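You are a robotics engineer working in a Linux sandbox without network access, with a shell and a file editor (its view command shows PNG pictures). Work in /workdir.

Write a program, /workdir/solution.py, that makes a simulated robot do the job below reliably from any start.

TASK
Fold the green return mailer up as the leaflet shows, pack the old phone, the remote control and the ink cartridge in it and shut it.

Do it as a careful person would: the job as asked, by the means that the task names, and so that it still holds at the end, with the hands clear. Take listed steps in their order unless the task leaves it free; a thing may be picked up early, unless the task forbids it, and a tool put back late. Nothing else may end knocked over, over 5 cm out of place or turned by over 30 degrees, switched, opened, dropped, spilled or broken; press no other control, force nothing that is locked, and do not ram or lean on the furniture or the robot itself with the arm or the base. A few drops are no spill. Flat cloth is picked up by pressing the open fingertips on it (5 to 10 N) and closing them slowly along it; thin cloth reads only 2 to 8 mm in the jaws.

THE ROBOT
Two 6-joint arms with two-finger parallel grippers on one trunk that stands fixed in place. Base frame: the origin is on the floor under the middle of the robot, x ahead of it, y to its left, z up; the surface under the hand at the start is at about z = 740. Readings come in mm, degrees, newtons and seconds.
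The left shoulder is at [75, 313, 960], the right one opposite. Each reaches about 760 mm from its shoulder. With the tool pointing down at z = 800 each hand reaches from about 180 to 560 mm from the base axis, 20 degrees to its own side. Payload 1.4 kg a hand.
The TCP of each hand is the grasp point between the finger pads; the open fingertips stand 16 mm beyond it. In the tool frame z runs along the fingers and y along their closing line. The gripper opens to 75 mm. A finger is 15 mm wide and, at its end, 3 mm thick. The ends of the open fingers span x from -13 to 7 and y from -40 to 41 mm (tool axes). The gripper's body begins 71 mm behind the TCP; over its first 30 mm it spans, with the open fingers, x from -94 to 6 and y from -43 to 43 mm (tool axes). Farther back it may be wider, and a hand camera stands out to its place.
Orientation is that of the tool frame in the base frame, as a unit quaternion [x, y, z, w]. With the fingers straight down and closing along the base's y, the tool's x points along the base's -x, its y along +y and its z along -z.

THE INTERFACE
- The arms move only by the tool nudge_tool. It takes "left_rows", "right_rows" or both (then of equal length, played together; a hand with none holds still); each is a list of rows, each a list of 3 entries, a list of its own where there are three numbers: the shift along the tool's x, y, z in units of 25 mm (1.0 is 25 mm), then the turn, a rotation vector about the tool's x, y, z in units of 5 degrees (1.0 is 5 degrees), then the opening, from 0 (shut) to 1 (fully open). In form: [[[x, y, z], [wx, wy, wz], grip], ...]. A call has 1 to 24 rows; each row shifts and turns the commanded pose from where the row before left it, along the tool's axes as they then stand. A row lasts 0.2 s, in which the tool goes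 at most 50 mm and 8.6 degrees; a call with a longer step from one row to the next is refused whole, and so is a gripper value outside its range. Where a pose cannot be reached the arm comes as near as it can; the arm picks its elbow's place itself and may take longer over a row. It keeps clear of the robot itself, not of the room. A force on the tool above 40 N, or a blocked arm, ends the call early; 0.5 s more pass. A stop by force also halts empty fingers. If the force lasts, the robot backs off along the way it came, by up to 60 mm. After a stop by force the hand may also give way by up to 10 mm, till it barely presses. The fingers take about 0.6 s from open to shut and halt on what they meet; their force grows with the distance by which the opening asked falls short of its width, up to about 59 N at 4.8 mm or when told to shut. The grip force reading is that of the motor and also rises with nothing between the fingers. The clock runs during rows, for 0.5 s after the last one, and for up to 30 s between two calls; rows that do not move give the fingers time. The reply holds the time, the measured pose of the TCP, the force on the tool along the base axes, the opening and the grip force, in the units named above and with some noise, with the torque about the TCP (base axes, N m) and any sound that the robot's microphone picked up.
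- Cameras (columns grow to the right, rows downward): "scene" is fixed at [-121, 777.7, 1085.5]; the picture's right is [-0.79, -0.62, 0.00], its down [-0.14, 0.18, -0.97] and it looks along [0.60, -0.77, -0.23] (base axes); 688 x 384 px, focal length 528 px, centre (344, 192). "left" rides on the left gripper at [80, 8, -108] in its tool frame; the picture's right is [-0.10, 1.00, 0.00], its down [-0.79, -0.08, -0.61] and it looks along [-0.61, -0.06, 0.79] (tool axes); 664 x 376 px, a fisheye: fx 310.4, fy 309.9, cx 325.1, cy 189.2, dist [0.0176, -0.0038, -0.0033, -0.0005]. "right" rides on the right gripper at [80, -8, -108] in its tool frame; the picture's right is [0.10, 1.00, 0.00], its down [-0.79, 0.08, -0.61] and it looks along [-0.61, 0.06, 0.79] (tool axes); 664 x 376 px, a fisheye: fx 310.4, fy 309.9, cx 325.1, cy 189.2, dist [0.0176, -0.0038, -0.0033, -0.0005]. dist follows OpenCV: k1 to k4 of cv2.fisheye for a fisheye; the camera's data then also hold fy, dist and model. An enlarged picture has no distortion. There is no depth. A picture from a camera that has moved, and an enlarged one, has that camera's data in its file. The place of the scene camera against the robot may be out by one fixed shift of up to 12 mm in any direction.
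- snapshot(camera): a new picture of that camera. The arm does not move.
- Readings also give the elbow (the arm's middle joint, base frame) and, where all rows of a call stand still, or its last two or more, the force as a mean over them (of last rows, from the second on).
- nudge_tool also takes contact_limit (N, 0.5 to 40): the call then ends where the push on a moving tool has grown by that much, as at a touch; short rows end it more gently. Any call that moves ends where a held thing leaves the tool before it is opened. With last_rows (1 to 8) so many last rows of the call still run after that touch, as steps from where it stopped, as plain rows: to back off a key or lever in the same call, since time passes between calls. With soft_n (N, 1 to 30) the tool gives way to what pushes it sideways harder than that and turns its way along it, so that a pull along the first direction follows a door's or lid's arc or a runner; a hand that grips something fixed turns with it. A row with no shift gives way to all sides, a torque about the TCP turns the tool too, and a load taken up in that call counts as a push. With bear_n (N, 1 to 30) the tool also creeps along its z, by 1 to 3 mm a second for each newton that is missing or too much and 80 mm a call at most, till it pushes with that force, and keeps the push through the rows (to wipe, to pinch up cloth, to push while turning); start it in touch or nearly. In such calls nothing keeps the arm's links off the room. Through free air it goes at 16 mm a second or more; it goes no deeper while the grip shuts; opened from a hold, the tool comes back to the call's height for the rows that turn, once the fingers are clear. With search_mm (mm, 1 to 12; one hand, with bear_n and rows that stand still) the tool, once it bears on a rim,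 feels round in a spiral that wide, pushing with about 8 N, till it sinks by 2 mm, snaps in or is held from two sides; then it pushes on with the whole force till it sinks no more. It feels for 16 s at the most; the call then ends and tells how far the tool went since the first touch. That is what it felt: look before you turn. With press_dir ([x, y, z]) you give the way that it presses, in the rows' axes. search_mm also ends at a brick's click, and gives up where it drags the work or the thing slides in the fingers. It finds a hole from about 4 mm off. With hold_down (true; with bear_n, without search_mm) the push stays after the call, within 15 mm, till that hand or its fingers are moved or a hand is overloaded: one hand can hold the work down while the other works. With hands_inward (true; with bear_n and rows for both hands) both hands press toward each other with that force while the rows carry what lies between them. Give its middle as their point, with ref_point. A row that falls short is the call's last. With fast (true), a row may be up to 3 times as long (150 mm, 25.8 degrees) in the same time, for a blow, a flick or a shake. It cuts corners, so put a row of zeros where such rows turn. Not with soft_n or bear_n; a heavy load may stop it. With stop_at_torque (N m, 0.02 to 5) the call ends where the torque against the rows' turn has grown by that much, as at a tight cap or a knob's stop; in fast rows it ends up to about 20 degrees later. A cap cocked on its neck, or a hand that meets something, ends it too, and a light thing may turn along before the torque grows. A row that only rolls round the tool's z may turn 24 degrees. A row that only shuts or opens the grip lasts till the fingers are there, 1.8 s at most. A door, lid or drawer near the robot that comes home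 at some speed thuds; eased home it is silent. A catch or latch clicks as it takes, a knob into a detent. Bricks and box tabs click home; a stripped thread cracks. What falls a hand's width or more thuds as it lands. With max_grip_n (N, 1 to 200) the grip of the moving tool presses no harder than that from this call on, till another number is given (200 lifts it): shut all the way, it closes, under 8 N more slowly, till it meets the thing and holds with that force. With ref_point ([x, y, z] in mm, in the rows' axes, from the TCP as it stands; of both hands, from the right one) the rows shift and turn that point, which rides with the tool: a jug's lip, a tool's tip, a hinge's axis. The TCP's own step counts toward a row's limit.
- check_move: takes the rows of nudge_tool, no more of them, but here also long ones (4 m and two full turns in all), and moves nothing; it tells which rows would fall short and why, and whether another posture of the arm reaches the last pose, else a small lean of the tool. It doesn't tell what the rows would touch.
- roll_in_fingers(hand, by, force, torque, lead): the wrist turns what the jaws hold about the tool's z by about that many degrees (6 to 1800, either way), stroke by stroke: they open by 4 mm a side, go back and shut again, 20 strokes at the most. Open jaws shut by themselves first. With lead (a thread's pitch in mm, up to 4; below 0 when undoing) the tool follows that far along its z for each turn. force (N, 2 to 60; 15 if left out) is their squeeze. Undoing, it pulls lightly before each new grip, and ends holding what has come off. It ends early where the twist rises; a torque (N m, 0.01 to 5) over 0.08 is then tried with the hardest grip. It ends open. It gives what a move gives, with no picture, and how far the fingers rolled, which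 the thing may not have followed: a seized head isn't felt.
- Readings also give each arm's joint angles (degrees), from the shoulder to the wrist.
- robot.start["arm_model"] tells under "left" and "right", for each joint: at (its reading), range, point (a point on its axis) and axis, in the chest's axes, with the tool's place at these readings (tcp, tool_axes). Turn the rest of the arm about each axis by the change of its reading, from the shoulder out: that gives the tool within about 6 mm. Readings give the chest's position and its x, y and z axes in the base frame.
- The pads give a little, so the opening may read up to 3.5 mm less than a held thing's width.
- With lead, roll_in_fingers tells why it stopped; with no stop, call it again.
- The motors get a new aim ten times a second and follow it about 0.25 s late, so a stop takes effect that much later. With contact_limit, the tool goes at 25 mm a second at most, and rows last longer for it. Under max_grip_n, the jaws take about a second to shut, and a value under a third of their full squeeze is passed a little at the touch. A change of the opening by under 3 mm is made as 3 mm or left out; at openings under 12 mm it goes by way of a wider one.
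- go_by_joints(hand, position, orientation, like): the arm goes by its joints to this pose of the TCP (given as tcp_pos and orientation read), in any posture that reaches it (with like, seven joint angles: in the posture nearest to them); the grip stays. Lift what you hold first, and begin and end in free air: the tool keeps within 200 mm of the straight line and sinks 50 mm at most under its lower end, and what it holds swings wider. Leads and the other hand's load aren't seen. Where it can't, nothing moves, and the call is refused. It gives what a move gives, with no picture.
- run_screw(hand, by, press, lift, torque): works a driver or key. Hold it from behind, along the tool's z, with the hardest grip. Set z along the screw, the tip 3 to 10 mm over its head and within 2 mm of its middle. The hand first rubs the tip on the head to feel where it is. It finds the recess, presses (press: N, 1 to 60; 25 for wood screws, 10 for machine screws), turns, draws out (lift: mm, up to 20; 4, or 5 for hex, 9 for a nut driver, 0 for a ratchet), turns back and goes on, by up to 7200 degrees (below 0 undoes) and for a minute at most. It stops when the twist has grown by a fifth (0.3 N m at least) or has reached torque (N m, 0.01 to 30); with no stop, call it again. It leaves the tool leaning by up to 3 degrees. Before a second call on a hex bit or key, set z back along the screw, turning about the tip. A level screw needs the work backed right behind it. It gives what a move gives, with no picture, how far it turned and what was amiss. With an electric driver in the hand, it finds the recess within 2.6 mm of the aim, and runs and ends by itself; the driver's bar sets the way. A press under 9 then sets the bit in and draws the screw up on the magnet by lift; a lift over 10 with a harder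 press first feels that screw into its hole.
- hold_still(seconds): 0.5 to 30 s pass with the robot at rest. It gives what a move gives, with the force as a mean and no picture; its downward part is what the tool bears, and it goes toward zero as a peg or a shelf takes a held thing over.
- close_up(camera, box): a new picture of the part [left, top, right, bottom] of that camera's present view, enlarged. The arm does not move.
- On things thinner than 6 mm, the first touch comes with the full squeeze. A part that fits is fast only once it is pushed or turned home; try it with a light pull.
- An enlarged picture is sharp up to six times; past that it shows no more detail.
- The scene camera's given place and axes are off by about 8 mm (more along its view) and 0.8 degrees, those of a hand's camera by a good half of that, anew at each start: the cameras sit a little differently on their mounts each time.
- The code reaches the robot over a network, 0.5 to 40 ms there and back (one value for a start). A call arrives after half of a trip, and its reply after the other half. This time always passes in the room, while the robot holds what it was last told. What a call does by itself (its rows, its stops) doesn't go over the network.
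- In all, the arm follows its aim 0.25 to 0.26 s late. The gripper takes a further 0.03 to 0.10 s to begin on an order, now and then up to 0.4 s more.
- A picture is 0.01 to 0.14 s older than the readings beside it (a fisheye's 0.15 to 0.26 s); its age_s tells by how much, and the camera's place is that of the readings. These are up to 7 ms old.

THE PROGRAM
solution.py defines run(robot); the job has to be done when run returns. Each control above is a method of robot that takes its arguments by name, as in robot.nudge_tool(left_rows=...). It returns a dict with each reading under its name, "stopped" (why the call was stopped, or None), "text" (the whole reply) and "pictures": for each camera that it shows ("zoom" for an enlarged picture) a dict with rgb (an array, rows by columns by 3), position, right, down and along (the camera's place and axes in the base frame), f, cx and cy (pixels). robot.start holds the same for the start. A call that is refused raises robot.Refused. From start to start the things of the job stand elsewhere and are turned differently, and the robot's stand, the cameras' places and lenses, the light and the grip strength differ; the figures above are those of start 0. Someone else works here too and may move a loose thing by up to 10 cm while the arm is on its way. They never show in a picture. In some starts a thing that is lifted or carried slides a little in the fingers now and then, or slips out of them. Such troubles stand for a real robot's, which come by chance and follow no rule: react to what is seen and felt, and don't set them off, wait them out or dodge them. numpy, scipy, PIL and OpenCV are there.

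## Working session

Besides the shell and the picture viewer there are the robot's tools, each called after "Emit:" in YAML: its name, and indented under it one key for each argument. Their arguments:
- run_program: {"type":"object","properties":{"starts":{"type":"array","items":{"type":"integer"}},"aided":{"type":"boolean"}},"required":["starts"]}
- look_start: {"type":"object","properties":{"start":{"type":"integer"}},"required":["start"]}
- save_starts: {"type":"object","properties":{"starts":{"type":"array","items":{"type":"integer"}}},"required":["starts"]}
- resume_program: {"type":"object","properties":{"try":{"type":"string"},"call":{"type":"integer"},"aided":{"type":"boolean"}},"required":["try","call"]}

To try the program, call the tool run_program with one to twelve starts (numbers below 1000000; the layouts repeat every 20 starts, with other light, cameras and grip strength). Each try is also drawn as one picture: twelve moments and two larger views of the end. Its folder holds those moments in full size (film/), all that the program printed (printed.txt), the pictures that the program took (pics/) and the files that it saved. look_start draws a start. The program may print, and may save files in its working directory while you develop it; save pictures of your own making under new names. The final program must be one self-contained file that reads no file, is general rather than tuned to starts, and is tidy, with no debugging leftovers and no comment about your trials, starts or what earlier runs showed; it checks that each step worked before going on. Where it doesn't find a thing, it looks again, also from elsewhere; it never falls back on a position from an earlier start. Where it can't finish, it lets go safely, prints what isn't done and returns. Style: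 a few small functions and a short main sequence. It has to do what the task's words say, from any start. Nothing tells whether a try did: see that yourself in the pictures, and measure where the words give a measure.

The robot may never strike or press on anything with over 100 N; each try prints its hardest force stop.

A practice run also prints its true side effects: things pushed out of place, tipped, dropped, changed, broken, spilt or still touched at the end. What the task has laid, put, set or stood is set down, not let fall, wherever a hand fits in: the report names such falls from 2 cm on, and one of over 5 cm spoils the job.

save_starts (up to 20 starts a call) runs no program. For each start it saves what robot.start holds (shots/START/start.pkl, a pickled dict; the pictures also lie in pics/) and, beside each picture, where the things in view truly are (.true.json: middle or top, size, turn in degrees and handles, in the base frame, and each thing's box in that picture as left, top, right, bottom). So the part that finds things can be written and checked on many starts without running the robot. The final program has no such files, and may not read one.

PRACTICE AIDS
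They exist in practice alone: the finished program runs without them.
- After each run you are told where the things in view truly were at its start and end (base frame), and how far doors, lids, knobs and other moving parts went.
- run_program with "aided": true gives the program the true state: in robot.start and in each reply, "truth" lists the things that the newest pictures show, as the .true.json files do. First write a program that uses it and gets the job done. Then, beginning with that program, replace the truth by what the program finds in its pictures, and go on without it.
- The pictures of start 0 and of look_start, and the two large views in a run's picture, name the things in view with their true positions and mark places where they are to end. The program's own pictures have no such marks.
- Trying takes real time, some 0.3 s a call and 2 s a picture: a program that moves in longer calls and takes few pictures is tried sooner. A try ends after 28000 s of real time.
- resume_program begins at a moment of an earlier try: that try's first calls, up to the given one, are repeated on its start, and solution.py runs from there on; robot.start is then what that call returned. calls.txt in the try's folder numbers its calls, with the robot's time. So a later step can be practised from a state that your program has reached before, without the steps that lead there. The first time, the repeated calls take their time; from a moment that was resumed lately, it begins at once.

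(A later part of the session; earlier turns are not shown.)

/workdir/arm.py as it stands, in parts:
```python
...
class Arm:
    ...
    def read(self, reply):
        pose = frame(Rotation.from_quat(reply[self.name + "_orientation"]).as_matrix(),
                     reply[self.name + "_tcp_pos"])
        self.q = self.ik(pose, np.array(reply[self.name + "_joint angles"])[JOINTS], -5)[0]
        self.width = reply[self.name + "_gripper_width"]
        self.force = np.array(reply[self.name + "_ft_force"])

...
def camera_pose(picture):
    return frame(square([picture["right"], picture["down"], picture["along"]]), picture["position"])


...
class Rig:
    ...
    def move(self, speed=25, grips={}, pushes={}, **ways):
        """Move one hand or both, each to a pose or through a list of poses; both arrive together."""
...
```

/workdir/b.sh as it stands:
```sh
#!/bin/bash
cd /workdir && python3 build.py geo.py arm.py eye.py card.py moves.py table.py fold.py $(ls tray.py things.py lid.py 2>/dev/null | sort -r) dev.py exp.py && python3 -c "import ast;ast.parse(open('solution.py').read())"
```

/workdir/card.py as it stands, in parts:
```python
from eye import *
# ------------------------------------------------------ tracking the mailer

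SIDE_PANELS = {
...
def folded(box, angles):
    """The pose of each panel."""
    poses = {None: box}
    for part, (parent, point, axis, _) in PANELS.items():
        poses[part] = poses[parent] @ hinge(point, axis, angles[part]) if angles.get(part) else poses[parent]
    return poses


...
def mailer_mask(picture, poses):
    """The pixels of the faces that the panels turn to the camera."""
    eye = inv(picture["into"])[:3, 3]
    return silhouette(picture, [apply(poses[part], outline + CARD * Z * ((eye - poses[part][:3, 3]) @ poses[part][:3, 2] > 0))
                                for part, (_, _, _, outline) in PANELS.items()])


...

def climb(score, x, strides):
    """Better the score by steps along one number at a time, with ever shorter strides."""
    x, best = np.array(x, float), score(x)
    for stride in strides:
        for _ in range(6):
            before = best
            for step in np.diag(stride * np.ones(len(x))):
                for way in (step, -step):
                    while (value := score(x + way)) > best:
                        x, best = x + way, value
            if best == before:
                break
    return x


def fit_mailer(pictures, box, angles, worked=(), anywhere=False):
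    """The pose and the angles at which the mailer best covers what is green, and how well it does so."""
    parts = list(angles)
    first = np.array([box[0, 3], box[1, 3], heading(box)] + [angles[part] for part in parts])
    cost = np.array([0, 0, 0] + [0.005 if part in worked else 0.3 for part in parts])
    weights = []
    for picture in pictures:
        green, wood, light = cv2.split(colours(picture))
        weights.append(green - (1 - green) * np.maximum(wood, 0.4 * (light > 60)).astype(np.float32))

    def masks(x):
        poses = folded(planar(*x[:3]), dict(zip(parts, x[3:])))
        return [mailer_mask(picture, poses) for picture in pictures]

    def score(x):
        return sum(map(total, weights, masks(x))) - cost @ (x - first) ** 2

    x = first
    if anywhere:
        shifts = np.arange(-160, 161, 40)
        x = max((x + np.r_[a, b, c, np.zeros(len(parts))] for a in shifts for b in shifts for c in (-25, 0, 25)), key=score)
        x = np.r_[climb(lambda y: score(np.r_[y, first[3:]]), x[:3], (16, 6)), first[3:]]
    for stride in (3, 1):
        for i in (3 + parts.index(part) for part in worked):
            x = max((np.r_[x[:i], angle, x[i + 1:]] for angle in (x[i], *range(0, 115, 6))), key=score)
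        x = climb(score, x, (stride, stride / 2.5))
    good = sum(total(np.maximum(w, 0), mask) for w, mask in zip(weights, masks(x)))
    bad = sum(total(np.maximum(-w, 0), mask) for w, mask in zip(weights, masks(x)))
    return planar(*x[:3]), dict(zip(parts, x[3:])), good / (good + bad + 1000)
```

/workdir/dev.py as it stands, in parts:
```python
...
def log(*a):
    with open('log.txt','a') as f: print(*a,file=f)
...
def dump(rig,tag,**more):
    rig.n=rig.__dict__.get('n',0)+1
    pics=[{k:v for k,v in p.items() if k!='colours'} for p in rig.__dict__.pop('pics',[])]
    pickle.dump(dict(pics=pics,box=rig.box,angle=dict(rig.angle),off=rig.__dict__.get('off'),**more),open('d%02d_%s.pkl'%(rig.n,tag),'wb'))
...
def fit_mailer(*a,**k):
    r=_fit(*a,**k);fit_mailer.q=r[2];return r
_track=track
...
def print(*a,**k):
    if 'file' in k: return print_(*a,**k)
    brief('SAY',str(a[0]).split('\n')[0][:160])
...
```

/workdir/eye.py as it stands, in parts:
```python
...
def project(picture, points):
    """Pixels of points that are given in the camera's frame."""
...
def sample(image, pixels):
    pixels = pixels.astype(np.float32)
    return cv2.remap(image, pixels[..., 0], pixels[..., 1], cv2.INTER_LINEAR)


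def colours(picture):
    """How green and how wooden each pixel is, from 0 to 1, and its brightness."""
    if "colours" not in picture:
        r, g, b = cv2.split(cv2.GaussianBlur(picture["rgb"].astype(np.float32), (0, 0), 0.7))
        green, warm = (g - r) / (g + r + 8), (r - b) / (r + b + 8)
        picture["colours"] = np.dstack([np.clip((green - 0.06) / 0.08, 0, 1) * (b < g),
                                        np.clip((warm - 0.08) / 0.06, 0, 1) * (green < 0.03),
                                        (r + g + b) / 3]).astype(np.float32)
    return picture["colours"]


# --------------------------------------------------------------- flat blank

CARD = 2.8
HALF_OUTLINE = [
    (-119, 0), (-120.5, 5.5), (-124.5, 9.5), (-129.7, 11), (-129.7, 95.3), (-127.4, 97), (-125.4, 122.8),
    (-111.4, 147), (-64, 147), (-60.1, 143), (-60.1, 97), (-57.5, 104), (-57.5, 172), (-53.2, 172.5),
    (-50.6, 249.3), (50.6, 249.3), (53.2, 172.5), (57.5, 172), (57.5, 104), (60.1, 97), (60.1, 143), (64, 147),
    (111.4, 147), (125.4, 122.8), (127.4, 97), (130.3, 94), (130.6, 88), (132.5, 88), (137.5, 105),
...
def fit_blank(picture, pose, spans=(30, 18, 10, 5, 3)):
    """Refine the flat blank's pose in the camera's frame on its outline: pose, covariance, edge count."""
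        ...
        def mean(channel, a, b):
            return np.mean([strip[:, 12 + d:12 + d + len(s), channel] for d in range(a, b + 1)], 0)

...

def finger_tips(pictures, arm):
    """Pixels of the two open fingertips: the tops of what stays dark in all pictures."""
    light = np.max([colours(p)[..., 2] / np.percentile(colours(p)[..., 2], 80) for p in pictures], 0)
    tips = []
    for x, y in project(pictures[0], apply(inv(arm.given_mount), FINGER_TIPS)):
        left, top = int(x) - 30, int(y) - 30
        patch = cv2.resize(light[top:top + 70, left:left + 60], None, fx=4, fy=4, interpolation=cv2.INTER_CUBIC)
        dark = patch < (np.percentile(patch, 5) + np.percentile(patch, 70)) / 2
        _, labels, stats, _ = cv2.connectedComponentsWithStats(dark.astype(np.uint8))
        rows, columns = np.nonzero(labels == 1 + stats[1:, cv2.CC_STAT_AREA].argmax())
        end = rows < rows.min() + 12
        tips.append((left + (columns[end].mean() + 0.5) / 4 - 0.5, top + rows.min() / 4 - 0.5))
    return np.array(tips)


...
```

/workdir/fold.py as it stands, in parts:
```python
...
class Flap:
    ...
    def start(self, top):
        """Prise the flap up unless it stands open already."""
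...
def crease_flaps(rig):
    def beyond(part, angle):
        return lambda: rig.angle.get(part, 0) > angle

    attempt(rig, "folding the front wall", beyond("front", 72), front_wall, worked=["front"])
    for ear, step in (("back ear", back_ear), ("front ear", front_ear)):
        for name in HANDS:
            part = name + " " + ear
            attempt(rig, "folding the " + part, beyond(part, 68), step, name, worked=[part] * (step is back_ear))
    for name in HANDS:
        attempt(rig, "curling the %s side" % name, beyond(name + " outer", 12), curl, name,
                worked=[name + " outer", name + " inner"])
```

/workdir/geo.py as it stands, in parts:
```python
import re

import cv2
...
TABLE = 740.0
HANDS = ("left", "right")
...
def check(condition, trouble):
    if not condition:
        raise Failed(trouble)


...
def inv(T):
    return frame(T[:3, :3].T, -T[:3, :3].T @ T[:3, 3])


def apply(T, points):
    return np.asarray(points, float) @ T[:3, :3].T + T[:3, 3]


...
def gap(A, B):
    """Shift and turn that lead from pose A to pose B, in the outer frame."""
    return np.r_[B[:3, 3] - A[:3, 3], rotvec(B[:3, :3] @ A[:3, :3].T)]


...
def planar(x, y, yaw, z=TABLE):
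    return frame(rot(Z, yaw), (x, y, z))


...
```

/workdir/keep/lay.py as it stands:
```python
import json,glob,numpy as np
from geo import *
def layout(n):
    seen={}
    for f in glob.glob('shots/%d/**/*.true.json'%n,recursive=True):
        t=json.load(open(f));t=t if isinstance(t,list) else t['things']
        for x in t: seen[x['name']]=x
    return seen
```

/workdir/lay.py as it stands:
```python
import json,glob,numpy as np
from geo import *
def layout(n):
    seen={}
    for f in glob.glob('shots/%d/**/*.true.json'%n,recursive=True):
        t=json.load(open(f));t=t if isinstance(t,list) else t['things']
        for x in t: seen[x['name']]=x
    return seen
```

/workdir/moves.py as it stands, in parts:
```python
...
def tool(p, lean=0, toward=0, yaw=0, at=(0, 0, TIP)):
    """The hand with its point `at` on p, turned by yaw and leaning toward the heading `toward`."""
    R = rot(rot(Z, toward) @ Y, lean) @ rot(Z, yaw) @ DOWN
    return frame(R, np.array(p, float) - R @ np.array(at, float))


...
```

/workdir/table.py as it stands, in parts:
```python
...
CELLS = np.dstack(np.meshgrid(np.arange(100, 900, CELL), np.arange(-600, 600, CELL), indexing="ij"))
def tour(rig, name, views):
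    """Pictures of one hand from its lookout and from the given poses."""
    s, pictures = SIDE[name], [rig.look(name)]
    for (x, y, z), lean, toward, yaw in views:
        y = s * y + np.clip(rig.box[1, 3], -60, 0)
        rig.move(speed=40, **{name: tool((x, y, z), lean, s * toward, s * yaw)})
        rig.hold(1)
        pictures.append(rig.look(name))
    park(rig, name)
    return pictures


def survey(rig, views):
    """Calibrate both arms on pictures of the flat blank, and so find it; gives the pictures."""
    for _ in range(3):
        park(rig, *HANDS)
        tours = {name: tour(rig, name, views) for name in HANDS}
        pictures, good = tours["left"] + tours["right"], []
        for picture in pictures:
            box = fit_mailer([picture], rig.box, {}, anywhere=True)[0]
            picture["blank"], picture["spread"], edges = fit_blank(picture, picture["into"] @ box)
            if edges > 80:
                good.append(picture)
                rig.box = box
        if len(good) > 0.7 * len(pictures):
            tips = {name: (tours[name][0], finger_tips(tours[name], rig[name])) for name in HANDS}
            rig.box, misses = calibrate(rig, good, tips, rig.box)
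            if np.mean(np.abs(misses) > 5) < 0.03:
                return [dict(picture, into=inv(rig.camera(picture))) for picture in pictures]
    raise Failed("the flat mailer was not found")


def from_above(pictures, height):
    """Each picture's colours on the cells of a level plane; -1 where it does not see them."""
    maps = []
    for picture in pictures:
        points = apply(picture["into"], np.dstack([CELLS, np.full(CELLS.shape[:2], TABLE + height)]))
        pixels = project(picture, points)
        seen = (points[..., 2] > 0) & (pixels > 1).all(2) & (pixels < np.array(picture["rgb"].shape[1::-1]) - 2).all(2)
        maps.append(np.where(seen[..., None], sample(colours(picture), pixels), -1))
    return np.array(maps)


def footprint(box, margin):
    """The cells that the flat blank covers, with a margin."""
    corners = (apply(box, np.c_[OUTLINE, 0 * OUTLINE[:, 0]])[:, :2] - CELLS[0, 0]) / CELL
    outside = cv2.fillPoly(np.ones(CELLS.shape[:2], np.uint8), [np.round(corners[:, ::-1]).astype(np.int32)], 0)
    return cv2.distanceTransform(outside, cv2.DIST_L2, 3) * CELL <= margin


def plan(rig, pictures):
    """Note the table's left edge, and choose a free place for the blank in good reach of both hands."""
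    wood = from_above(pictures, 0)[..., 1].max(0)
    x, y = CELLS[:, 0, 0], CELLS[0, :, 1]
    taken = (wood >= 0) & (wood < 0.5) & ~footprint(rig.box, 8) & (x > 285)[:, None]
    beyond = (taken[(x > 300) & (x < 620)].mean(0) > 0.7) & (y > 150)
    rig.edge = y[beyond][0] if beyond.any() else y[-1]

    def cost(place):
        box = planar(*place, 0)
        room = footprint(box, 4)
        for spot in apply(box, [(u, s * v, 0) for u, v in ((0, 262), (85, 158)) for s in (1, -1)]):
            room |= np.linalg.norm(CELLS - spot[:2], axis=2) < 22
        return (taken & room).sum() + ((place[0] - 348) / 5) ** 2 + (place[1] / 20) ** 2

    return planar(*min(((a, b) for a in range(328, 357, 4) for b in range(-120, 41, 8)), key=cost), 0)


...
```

```bash
cd /workdir && cat > viz.py <<'E'
from table import *
import pickle,glob
def load(run,n): return pickle.load(open(glob.glob('runs/%s*/d%02d_*.pkl'%(run,n))[0],'rb'))
def overlay(p,box,angles,col=(255,0,0)):
    im=p['rgb'].copy();m=mailer_mask(p,folded(box,angles))
    cv2.drawContours(im,cv2.findContours(m,cv2.RETR_LIST,cv2.CHAIN_APPROX_NONE)[0],-1,col,1);return im
PART={'front':'F','back':'B','lid':'Lid','tuck':'Tuck'}
for h in HANDS:
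    for p_,k in(('front ear','fe'),('back ear','be'),('outer','o'),('top','t'),('inner','i'),('wing','w')): PART[h+' '+p_]=h[0]+k
def truth(d):
    T=d['pics'][-1]['truth'];b=T['box']
    return d['off']@planar(b[0],b[1],b[3]),{k:T.get(v,0) for k,v in PART.items()}
def save(ims,cols,scale=1,f='v/a.png'):
    ims=[cv2.resize(np.ascontiguousarray(i),None,fx=scale,fy=scale,interpolation=cv2.INTER_AREA) for i in ims]
    while len(ims)%cols: ims.append(ims[0]*0)
    cv2.imwrite(f,np.vstack([np.hstack(ims[i:i+cols]) for i in range(0,len(ims),cols)])[...,::-1])
E
ls runs/072_start25 | grep '^d' | tr '\n' ' '; python3 - <<'E'
import os;os.chdir('/workdir')
from viz import *
d=load('072_start25',17)
ims=[overlay(p,*truth(d))[:,60:600] for p in d['pics']]
for r in ('072_start25','072_start36'):
    w=from_above(load(r,1)['pics'],0)[...,1].max(0)[::-1,::-1]
    ims.append(cv2.resize(np.dstack([(w*127+127).astype(np.uint8)]*3),(540,376)))
save(ims,2)
E
grep -n -B8 -A3 'stopped in row 5' runs/072_start25/log.txt | cut -c1-130 | head -14; grep -n 'drag' runs/072_start32/log.txt | head -14 | cut -c1-150
```

```text
d01_survey.pkl d02_track.pkl d03_track.pkl d04_survey.pkl d05_track.pkl d06_track.pkl d07_track.pkl d08_track.pkl d09_track.pkl d10_track.pkl d11_track.pkl d12_track.pkl d13_track.pkl d14_track.pkl d15_track.pkl d16_track.pkl d17_track.pkl 140-205 carry<overfold L[-52 44 53] o[-8 5 -3] w74.9 F=60
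141-207 overfold<front_wall L[21 43 46] o[-2 4 -1] w74.9 F=133
142-208 hold<overfold L[21 43 45] o[-2 4 -2] w74.9 R[27 -46 -2] o[-3 -1 -6] w0.0 
143-209 overfold<front_wall L[22 43 44] o[-4 4 0] w74.9 F=135
144-210 hold<overfold L[23 43 43] o[-4 3 0] w74.9 R[27 -46 -2] o[-3 -1 -6] w0.0 rfe=-2 lfe=-2
145-210 overfold<front_wall L[23 43 43] o[-4 4 1] w74.9 
146-211 hold<overfold L[24 43 42] o[-4 4 1] w74.9 R[27 -46 -2] o[-3 -1 -6] w0.0 
147-238 lift<overfold L[21 40 72] o[0 0 0] w74.9 box=[353 7 741 0 0] F=83
148:## ! lift<overfold ['stopped in row 5 (right hand): the force on the tool passed its limit at 40 N (the reading']
149:## SAY folding the front wall: a move was cut short: stopped in row 5 (right hand): the force on the tool passed its limit at 
150-239 let_go<back_off L[21 40 70] o[0 0 -2] w74.9 
151-240 hold<let_go L[21 40 70] o[0 0 -2] w74.9 
152-241 let_go<back_off L[18 42 128] o[-1 1 -14] w74.9 
24:36 press<drag L[19 156 9] o[-6 6 1] w0.0 R[23 -155 10] o[-2 -5 1] w0.0 
28:40 press<drag L[23 151 3] o[-2 1 1] w0.0 R[24 -152 5] o[-1 -2 3] w0.0 
29:41 press<drag L[22 151 2] o[-3 1 0] w0.0 R[24 -151 5] o[-1 -1 2] w0.0 
30:42 press<drag L[22 151 2] o[-3 1 0] w0.0 R[24 -151 4] o[-1 -1 2] w0.0 
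31:45 drag<lay_out L[110 131 1] o[-11 5 -2] w0.0 R[104 -175 4] o[-18 -1 2] w0.0 box=[316 -12 741 -2 0]
32:46 hold<drag L[111 131 1] o[-10 5 -2] w0.0 R[105 -175 4] o[-17 -1 1] w0.0 
33:47 drag<lay_out L[118 128 1] o[-9 6 -2] w0.0 R[117 -177 4] o[-16 -3 2] w0.0 box=[325 -15 742 -1 0]
34:48 hold<drag L[118 128 1] o[-9 6 -2] w0.0 R[117 -177 4] o[-16 -3 2] w0.0 
35:49 drag<lay_out L[118 127 1] o[-11 6 -2] w0.0 R[119 -177 5] o[-18 -5 2] w0.0 
36:50 hold<drag L[118 127 1] o[-11 6 -2] w0.0 R[119 -177 5] o[-18 -5 2] w0.0 
37:51 drag<lay_out L[119 128 1] o[-11 8 -2] w0.0 R[119 -176 5] o[-20 -6 2] w0.0 
38:52 drag<lay_out L[119 128 2] o[-1 1 -1] w0.0 R[117 -175 5] o[-3 0 2] w0.0 
39:53 lift<drag L[122 128 61] o[2 0 -2] w0.0 R[122 -174 60] o[2 2 -2] w0.0 
45:61 press<drag L[20 151 9] o[-5 0 0] w0.0 R[22 -154 8] o[-3 -4 -1] w0.0 
```

View /workdir/v/a.png

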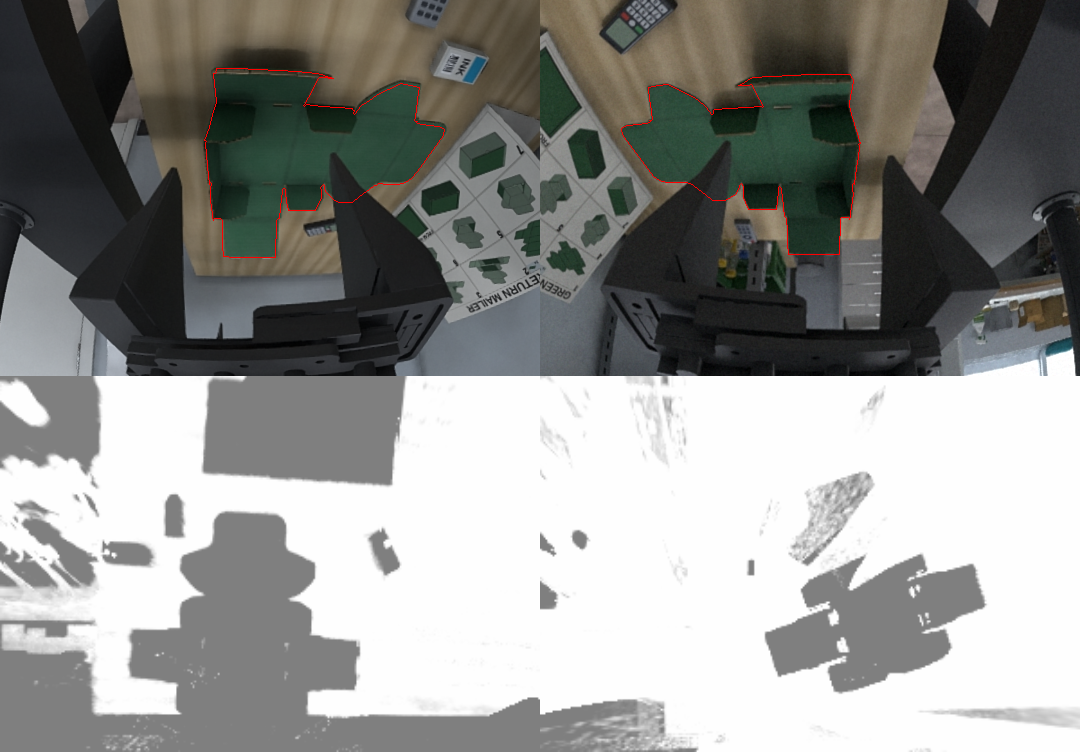

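```bash
cd /workdir && cat > offl.py <<'E'
from viz import *
from lay import layout
def starts():
    try: return pickle.load(open('v/starts.pkl','rb'))
    except Exception: pass
    out=[]
    for n in range(20):
        S=pickle.load(open('shots/%d/start.pkl'%n,'rb'));L=layout(n);b=L['green return mailer'];B=planar(*b['centre'][:2],b['yaw']+90);ps=[]
        for h in HANDS:
            p=S['pictures'][h];p['into']=inv(camera_pose(p))
            pose=fit_blank(p,p['into']@fit_mailer([p],planar(340,-20,0),{},anywhere=True)[0])[0]
            p['into']=pose@inv(B);p.pop('colours');ps.append(p)
        out.append((B,ps,{k:planar(*L[k]['centre'][:2],L[k]['yaw']+90) for k in('old phone','remote control','ink cartridge')}))
    pickle.dump(out,open('v/starts.pkl','wb'));return out
E
python3 - <<'E'
import os;os.chdir('/workdir')
from offl import *
np.set_printoptions(precision=2,suppress=True,linewidth=200)
R=[];sp=[]
for n,(B,ps,it) in enumerate(starts()):
    for p in ps:
        im=cv2.GaussianBlur(p['rgb'].astype(np.float32),(0,0),0.7)+2
        ch=np.dstack([np.log(im[...,0]/im[...,1]),np.log(im[...,2]/im[...,1]),im.mean(2)])
        m=mailer_mask(p,folded(B,{}));c=colours(p)
        g=(cv2.erode(m,np.ones((7,7)))>0)&(c[...,0]>.5)
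        w=(cv2.dilate(m,np.ones((41,41)))>0)&(cv2.dilate(m,np.ones((9,9)))==0)&(ch[...,2]>85)&(ch[...,0]>0.1)
        f=np.zeros_like(g);f[325:365,260:400]=1
        R.append([*np.median(ch[w],0),*np.median(ch[g],0),*np.log(im[f].mean(0)[[0,2]]/im[f].mean(0)[1]),ch[f][:,2].mean()])
        sp.append([*(np.percentile(ch[w][:,:2],[3,97],axis=0)-np.median(ch[w][:,:2],0)).T.ravel(),*(np.percentile(ch[g][:,:2],[3,97],axis=0)-np.median(ch[g][:,:2],0)).T.ravel()])
R=np.array(R);print('wood a b L | green | grip');print(R.min(0));print(R.mean(0));print(R.max(0))
for nm,ref in(('grip',R[:,6:8]),('wood',R[:,:2]),('green',R[:,3:5])):
    D=R[:,[0,1,3,4,6,7]]-np.tile(ref,3);print(nm,D.mean(0),D.std(0),np.abs(D-D.mean(0)).max(0))
sp=np.array(sp);print(np.median(sp,0),sp.min(0),sp.max(0))
E
```

```text
wood a b L | green | grip
[ 0.1  -0.37 92.98 -0.51 -0.38 42.12 -0.11 -0.13 27.92]
[  0.14  -0.28 115.26  -0.44  -0.29  64.58  -0.01  -0.04  47.61]
[  0.21  -0.21 150.2   -0.37  -0.2   81.87   0.15   0.03  62.63]
grip [ 0.15 -0.25 -0.43 -0.25  0.    0.  ] [0.03 0.03 0.03 0.03 0.   0.  ] [0.1  0.08 0.1  0.07 0.   0.  ]
wood [ 0.    0.   -0.58 -0.01 -0.15  0.25] [0.   0.   0.02 0.01 0.03 0.03] [0.   0.   0.04 0.03 0.1  0.08]
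green [0.58 0.01 0.   0.   0.43 0.25] [0.02 0.01 0.   0.   0.03 0.03] [0.04 0.03 0.   0.   0.1  0.07]
[-0.02  0.02 -0.05  0.04 -0.05  0.06 -0.03  0.03] [-0.09  0.01 -0.11  0.02 -0.1   0.04 -0.06  0.02] [-0.    0.1  -0.02  0.22 -0.03  0.11 -0.02  0.05]
```

```bash
cd /workdir && python3 - <<'E'
import os;os.chdir('/workdir')
s=open('eye.py').read()
a=s.index('def colours');b=s.index('# --------------------------------------------------------------- flat blank')
s=s[:a]+'''def colours(picture):
    """How green and how wooden each pixel is, from 0 to 1, and its brightness against the table's."""
    if "colours" not in picture:
        rgb = cv2.GaussianBlur(picture["rgb"].astype(np.float32), (0, 0), 0.7) + 2
        tint, light = np.log(rgb[..., ::2] / rgb[..., 1:2]), rgb.mean(2)
        wood = np.array([0.14, -0.28])
        for _ in range(3):
            table = (np.linalg.norm(tint - wood, axis=2) < 0.14) & (light > np.percentile(light, 60))
            check(table.any(), "the camera sees no table")
            wood = np.median(tint[table], 0)
        red, blue = np.moveaxis(tint - wood, 2, 0)
        picture["colours"] = np.dstack([np.clip((-0.27 - red) / 0.16, 0, 1) * (blue < 0.3),
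                                        np.clip((0.19 - np.hypot(red, 0.8 * blue)) / 0.08, 0, 1),
                                        light / np.median(light[table])]).astype(np.float32)
    return picture["colours"]


'''+s[b:]
s=s.replace("light = np.max([colours(p)[..., 2] / np.percentile(colours(p)[..., 2], 80) for p in pictures], 0)","light = np.max([colours(p) @ np.float32([0.45, 0, 1]) for p in pictures], 0)")
open('eye.py','w').write(s)
s=open('card.py').read()
s=s.replace("0.4 * (light > 60)","0.4 * (light > 0.55)")
open('card.py','w').write(s)
E
python3 - <<'E'
import os;os.chdir('/workdir')
from viz import *
ims=[]
for r in ('072_start25','072_start32','072_start36'):
    d=load(r,1);M=from_above(d['pics'],0)
    w=M[...,1].max(0)[::-1,::-1]
    ims.append(np.dstack([(w*127+127).astype(np.uint8)]*3))
    ok=(M[...,2]>0.55)|(M[...,0]>.5)|(M[...,1]>.5)
    w=((np.maximum(M[...,1],0)*ok).sum(0)/(ok.sum(0)+.01))[::-1,::-1]
    ims.append(np.dstack([(w*255).astype(np.uint8)]*3))
    class A: given_mount=d['arms']['left']['given_mount']
    print(finger_tips(d['pics'][:4],A).ravel(),end=' ');A.given_mount=d['arms']['right']['given_mount'];print(finger_tips(d['pics'][4:],A).ravel())
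save([ims[i] for i in (0,2,4,1,3,5)],3)
E
```

```text
[233.02741636 167.5        393.47863248 152.75      ] [246.13582677 140.75       410.84292453 155.75      ]
[246.41875    160.25       407.74590909 147.        ] [229.21636213 147.5        404.27305825 163.25      ]
[236.9792471  168.5        412.48389571 154.75      ] [246.3277027  145.25       415.73214286 160.5       ]
```

View /workdir/v/a.png

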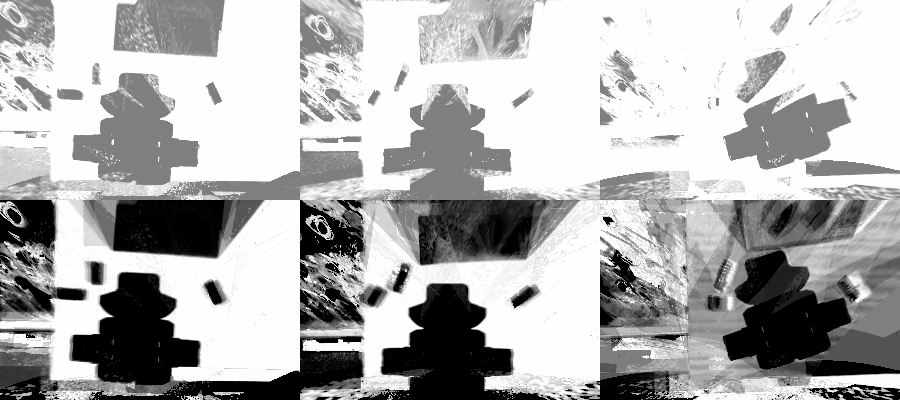

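```bash
cd /workdir && python3 - <<'E'
import os;os.chdir('/workdir')
s=open('eye.py').read()
a=s.index('        wood = np.array([0.14');b=s.index('        red, blue')
s=s[:a]+'''        gripper = rgb[325:365, 260:400].mean((0, 1))
        wood = np.log(gripper[::2] / gripper[1]) + (0.15, -0.25)
        for _ in range(3):
            table = (np.linalg.norm(tint - wood, axis=2) < 0.14) & (light > np.percentile(light, 60))
            check(table.any(), "the camera sees no table")
            wood = np.median(tint[table], 0)
'''+s[b:]
a=s.index('def finger_tips');b=s.index('    tips = []')
s=s[:a]+'''def never_dark(pictures):
    """Each pixel's greatest brightness, with green counted as bright: it is low on the hand's own fingers."""
    return np.max([colours(p) @ np.float32([0.45, 0, 1]) for p in pictures], 0)


def finger_tips(pictures, arm):
    """Pixels of the two open fingertips."""
    light = never_dark(pictures)
'''+s[b:]
open('eye.py','w').write(s)
s=open('table.py').read()
a=s.index('def from_above');b=s.index('def footprint')
s=s[:a]+'''def from_above(rig, pictures, height):
    """The mean colours that the pictures show on the cells of a level plane, and which cells are seen at all."""
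    sums, counts = 0, 0
    for picture in pictures:
        points = apply(picture["into"], np.dstack([CELLS, np.full(CELLS.shape[:2], TABLE + height)]))
        pixels = project(picture, points)
        seen = (sample(rig[picture["hand"]].clear, pixels) > 0.99) & (points[..., 2] > 0)
        sums, counts = sums + sample(colours(picture), pixels) * seen[..., None], counts + seen
    return sums / np.maximum(counts, 1)[..., None], counts > 0


'''+s[b:]
a=s.index('    wood = from_above');b=s.index('    def cost')
s=s[:a]+'''    top, seen = from_above(rig, pictures, 0)
    wood = np.where(seen & ~footprint(rig.box, 8), top[..., 1], 1)
    x, y = CELLS[:, 0, 0], CELLS[0, :, 1]
    taken = (wood < 0.4) & (x > 285)[:, None]
    table = np.percentile(wood[(x > 280) & (x < 700)], 60, axis=0)
    rig.edge = y[np.cumsum((table - 0.85) * (y > 150)).argmax()]

'''+s[b:]
s=s.replace('''            rig.box, misses = calibrate''','''            for name in HANDS:
                rig[name].clear = cv2.erode(np.float32(never_dark(tours[name]) > 0.7), np.ones((9, 9)))
            rig.box, misses = calibrate''')
s=s.replace('''        y = s * y + np.clip(rig.box[1, 3], -60, 0)
        rig.move(speed=40, **{name: tool((x, y, z), lean, s * toward, s * yaw)})
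''','''        try:
            rig.move(speed=40, **{name: tool((x, s * y, z), lean, s * toward, s * yaw)})
        except Failed:
            continue
''')
open('table.py','w').write(s)
E
python3 - <<'E'
import os;os.chdir('/workdir')
from viz import *
ims=[]
class R(dict): pass
class A: pass
for r in ('072_start25','072_start32','072_start36'):
    d=load(r,1);rig=R();rig.box=d['box']
    for h in HANDS:
        rig[h]=A();ps=[p for p in d['pics'] if p['hand']==h];rig[h].clear=cv2.erode(np.float32(never_dark(ps) > 0.7), np.ones((9, 9)))
        rig[h].given_mount=d['arms'][h]['given_mount'];print(finger_tips(ps,rig[h]).ravel().round(),end=' ')
    top,seen=from_above(rig,d['pics'],0);g=plan(rig,d['pics']);print(g[:2,3],rig.edge)
    im=np.dstack([top[...,1]*255,top[...,1]*255,top[...,1]*255+~seen*120]).astype(np.uint8).copy()
    cv2.drawContours(im,cv2.findContours(footprint(g,0).astype(np.uint8),0,1)[0],-1,(255,0,0));im[:,(rig.edge+600)//4]=(0,200,0)
    ims.append(im[::-1,::-1]);ims.append(cv2.resize(np.dstack([rig['left'].clear*255]*3).astype(np.uint8),(300,200)))
save([ims[i] for i in (0,2,4,1,3,5)],3)
E
```

```text
[233. 168. 393. 153.] [246. 141. 411. 156.] [348.   0.] 380
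[246. 160. 408. 147.] [229. 148. 404. 163.] [340. -32.] 340
[237. 169. 413. 154.] [246. 145. 416. 160.] [348. -72.] 244
```

View /workdir/v/a.png

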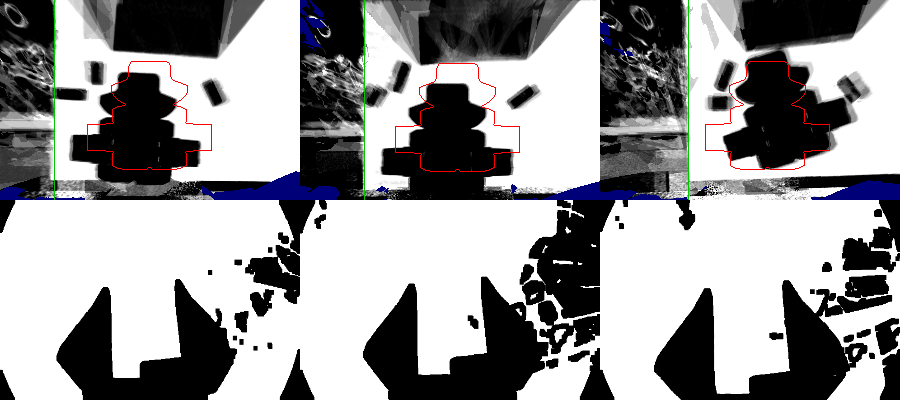

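```bash
cd /workdir && python3 - <<'E'
import os;os.chdir('/workdir')
s=open('card.py').read()
a=s.index('def climb');b=s.index('def fit_mailer')
s=s[:a]+'''def climb(score, x, strides):
    """Better the score by steps along each number and along the way gone so far, with ever shorter strides."""
    x, best = np.array(x, float), score(x)
    for stride in strides:
        for _ in range(8):
            start = x
            for step in [*np.diag(stride * np.ones(len(x))), None]:
                for way in (x - start,) if step is None else (step, -step):
                    while (value := score(x + way)) > best:
                        x, best = x + way, value
            if x is start:
                break
    return x


'''+s[b:]
a=s.index('    for stride in (3, 1):');b=s.index('    good = sum')
s=s[:a]+'''    free = np.eye(len(x))[[3 + parts.index(part) for part in worked]]
    for stride in (3, 1.5):
        tried = itertools.product(range(0, 110, 6 * max(1, len(worked))), repeat=len(worked))
        x = max([x] + [x + (angle - free @ x) @ free for angle in tried if worked], key=score)
        x = climb(score, x, (stride, stride / 3))
'''+s[b:]
s=s.replace('''        weights.append(green - (1''','''        green = cv2.blur(cv2.dilate(green, np.ones((3, 3))), (2, 2)) if DIL == 2 else cv2.dilate(green, np.ones((3, 3))) if DIL else green
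        weights.append(green - (1''')
s=s.replace('from eye import *\n','from eye import *\nDIL = 1\n')
open('card.py','w').write(s)
s=open('geo.py').read().replace('import re\n','import itertools\nimport re\n');open('geo.py','w').write(s)
E
cat > ev.py <<'E'
from viz import *
import card,time
def ev(runs,ns=None,show=True):
    E=[]
    for f in sorted(sum([glob.glob('runs/%s*/d*_track.pkl'%r) for r in runs],[])):
        n=int(f.split('/d')[-1][:2]);d=pickle.load(open(f,'rb'))
        if ns and n not in ns: continue
        B,A=truth(d);box,ang=d['before'];w=d['worked']
        a0={**{k:0 for k in w},**{k:A[k] for k in ang if k not in w}}
        t=time.time();b,a,q=fit_mailer(d['pics'][-len({p['hand'] for p in d['pics']}):],box,a0,w);e=gap(B,b)[[0,1,5]];E.append(e)
        if show: print(f.split('/')[1][-7:],n,len(d['pics']),'e%.1f,%.1f,%.1f q%.2f'%(*e,q),' '.join('%s=%.0f/%.0f'%(PART[k],a[k],A[k]) for k in a if k in w or abs(a[k]-A[k])>2.5),'%.1fs'%(time.time()-t))
    print('rms',np.sqrt((np.array(E)**2).mean(0)).round(2))
E
python3 - <<'E'
import os;os.chdir('/workdir')
from ev import *
for card.DIL in (0,1): ev(['072_start25'],range(5,20))
E
```

```text
start25 5 1 e-0.0,-2.6,-0.0 q0.95 F=11/11 0.1s
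start25 6 2 e-0.5,0.5,-0.0 q0.92 F=84/82 0.2s
start25 7 1 e2.0,-0.1,-0.2 q0.95 lbe=5/12 0.1s
start25 8 2 e-0.4,1.8,0.2 q0.97 lbe=11/12 0.2s
start25 9 2 e-0.7,-0.8,0.6 q0.97 lbe=94/88 0.2s
start25 10 1 e0.4,1.5,0.6 q0.96 rbe=10/12 0.1s
start25 11 2 e0.4,-0.1,0.6 q0.97 rbe=94/87 lbe=94/88 0.2s
start25 12 2 e0.9,-0.3,0.1 q0.97 lbe=94/88 0.2s
start25 13 2 e0.1,-0.6,0.7 q0.97 rbe=90/87 lbe=92/88 0.2s
start25 14 1 e-0.4,-1.9,0.6 q0.95 li=8/13 0.1s
start25 15 2 e-0.3,-0.4,0.1 q0.96 lo=24/26 li=34/32 rbe=92/87 lbe=93/87 0.5s
start25 16 1 e-1.3,1.0,0.2 q0.94 ri=11/14 rbe=90/87 F=85/82 0.1s
start25 17 2 e-0.4,-0.4,0.7 q0.96 ro=24/25 ri=34/32 lo=28/25 li=25/32 rbe=93/87 lbe=93/87 0.6s
rms [0.79 1.19 0.44]
start25 5 1 e-0.0,-4.1,-0.0 q0.96 F=12/11 0.1s
start25 6 2 e-0.0,2.0,-0.0 q0.93 F=84/82 0.2s
start25 7 1 e2.0,-1.6,-0.2 q0.95 lbe=6/12 0.1s
start25 8 2 e0.6,0.8,0.7 q0.97 lbe=10/12 0.2s
start25 9 2 e0.3,-0.3,0.6 q0.97 lbe=94/88 0.2s
start25 10 1 e1.4,2.5,0.6 q0.96 rbe=12/12 0.1s
start25 11 2 e0.9,0.9,0.6 q0.97 rbe=88/87 lbe=91/88 0.2s
start25 12 2 e0.9,-0.3,0.1 q0.98  0.2s
start25 13 2 e0.6,1.4,0.7 q0.98 lbe=93/88 0.3s
start25 14 1 e0.1,-2.9,0.6 q0.96 li=10/13 0.1s
start25 15 2 e-0.3,-0.4,0.6 q0.97 lo=24/26 li=36/32 lbe=91/87 0.4s
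start25 16 1 e1.2,1.0,0.7 q0.94 ri=13/14 0.1s
start25 17 2 e0.6,0.1,0.7 q0.97 ro=24/25 ri=34/32 li=26/32 0.5s
rms [0.87 1.81 0.54]
```

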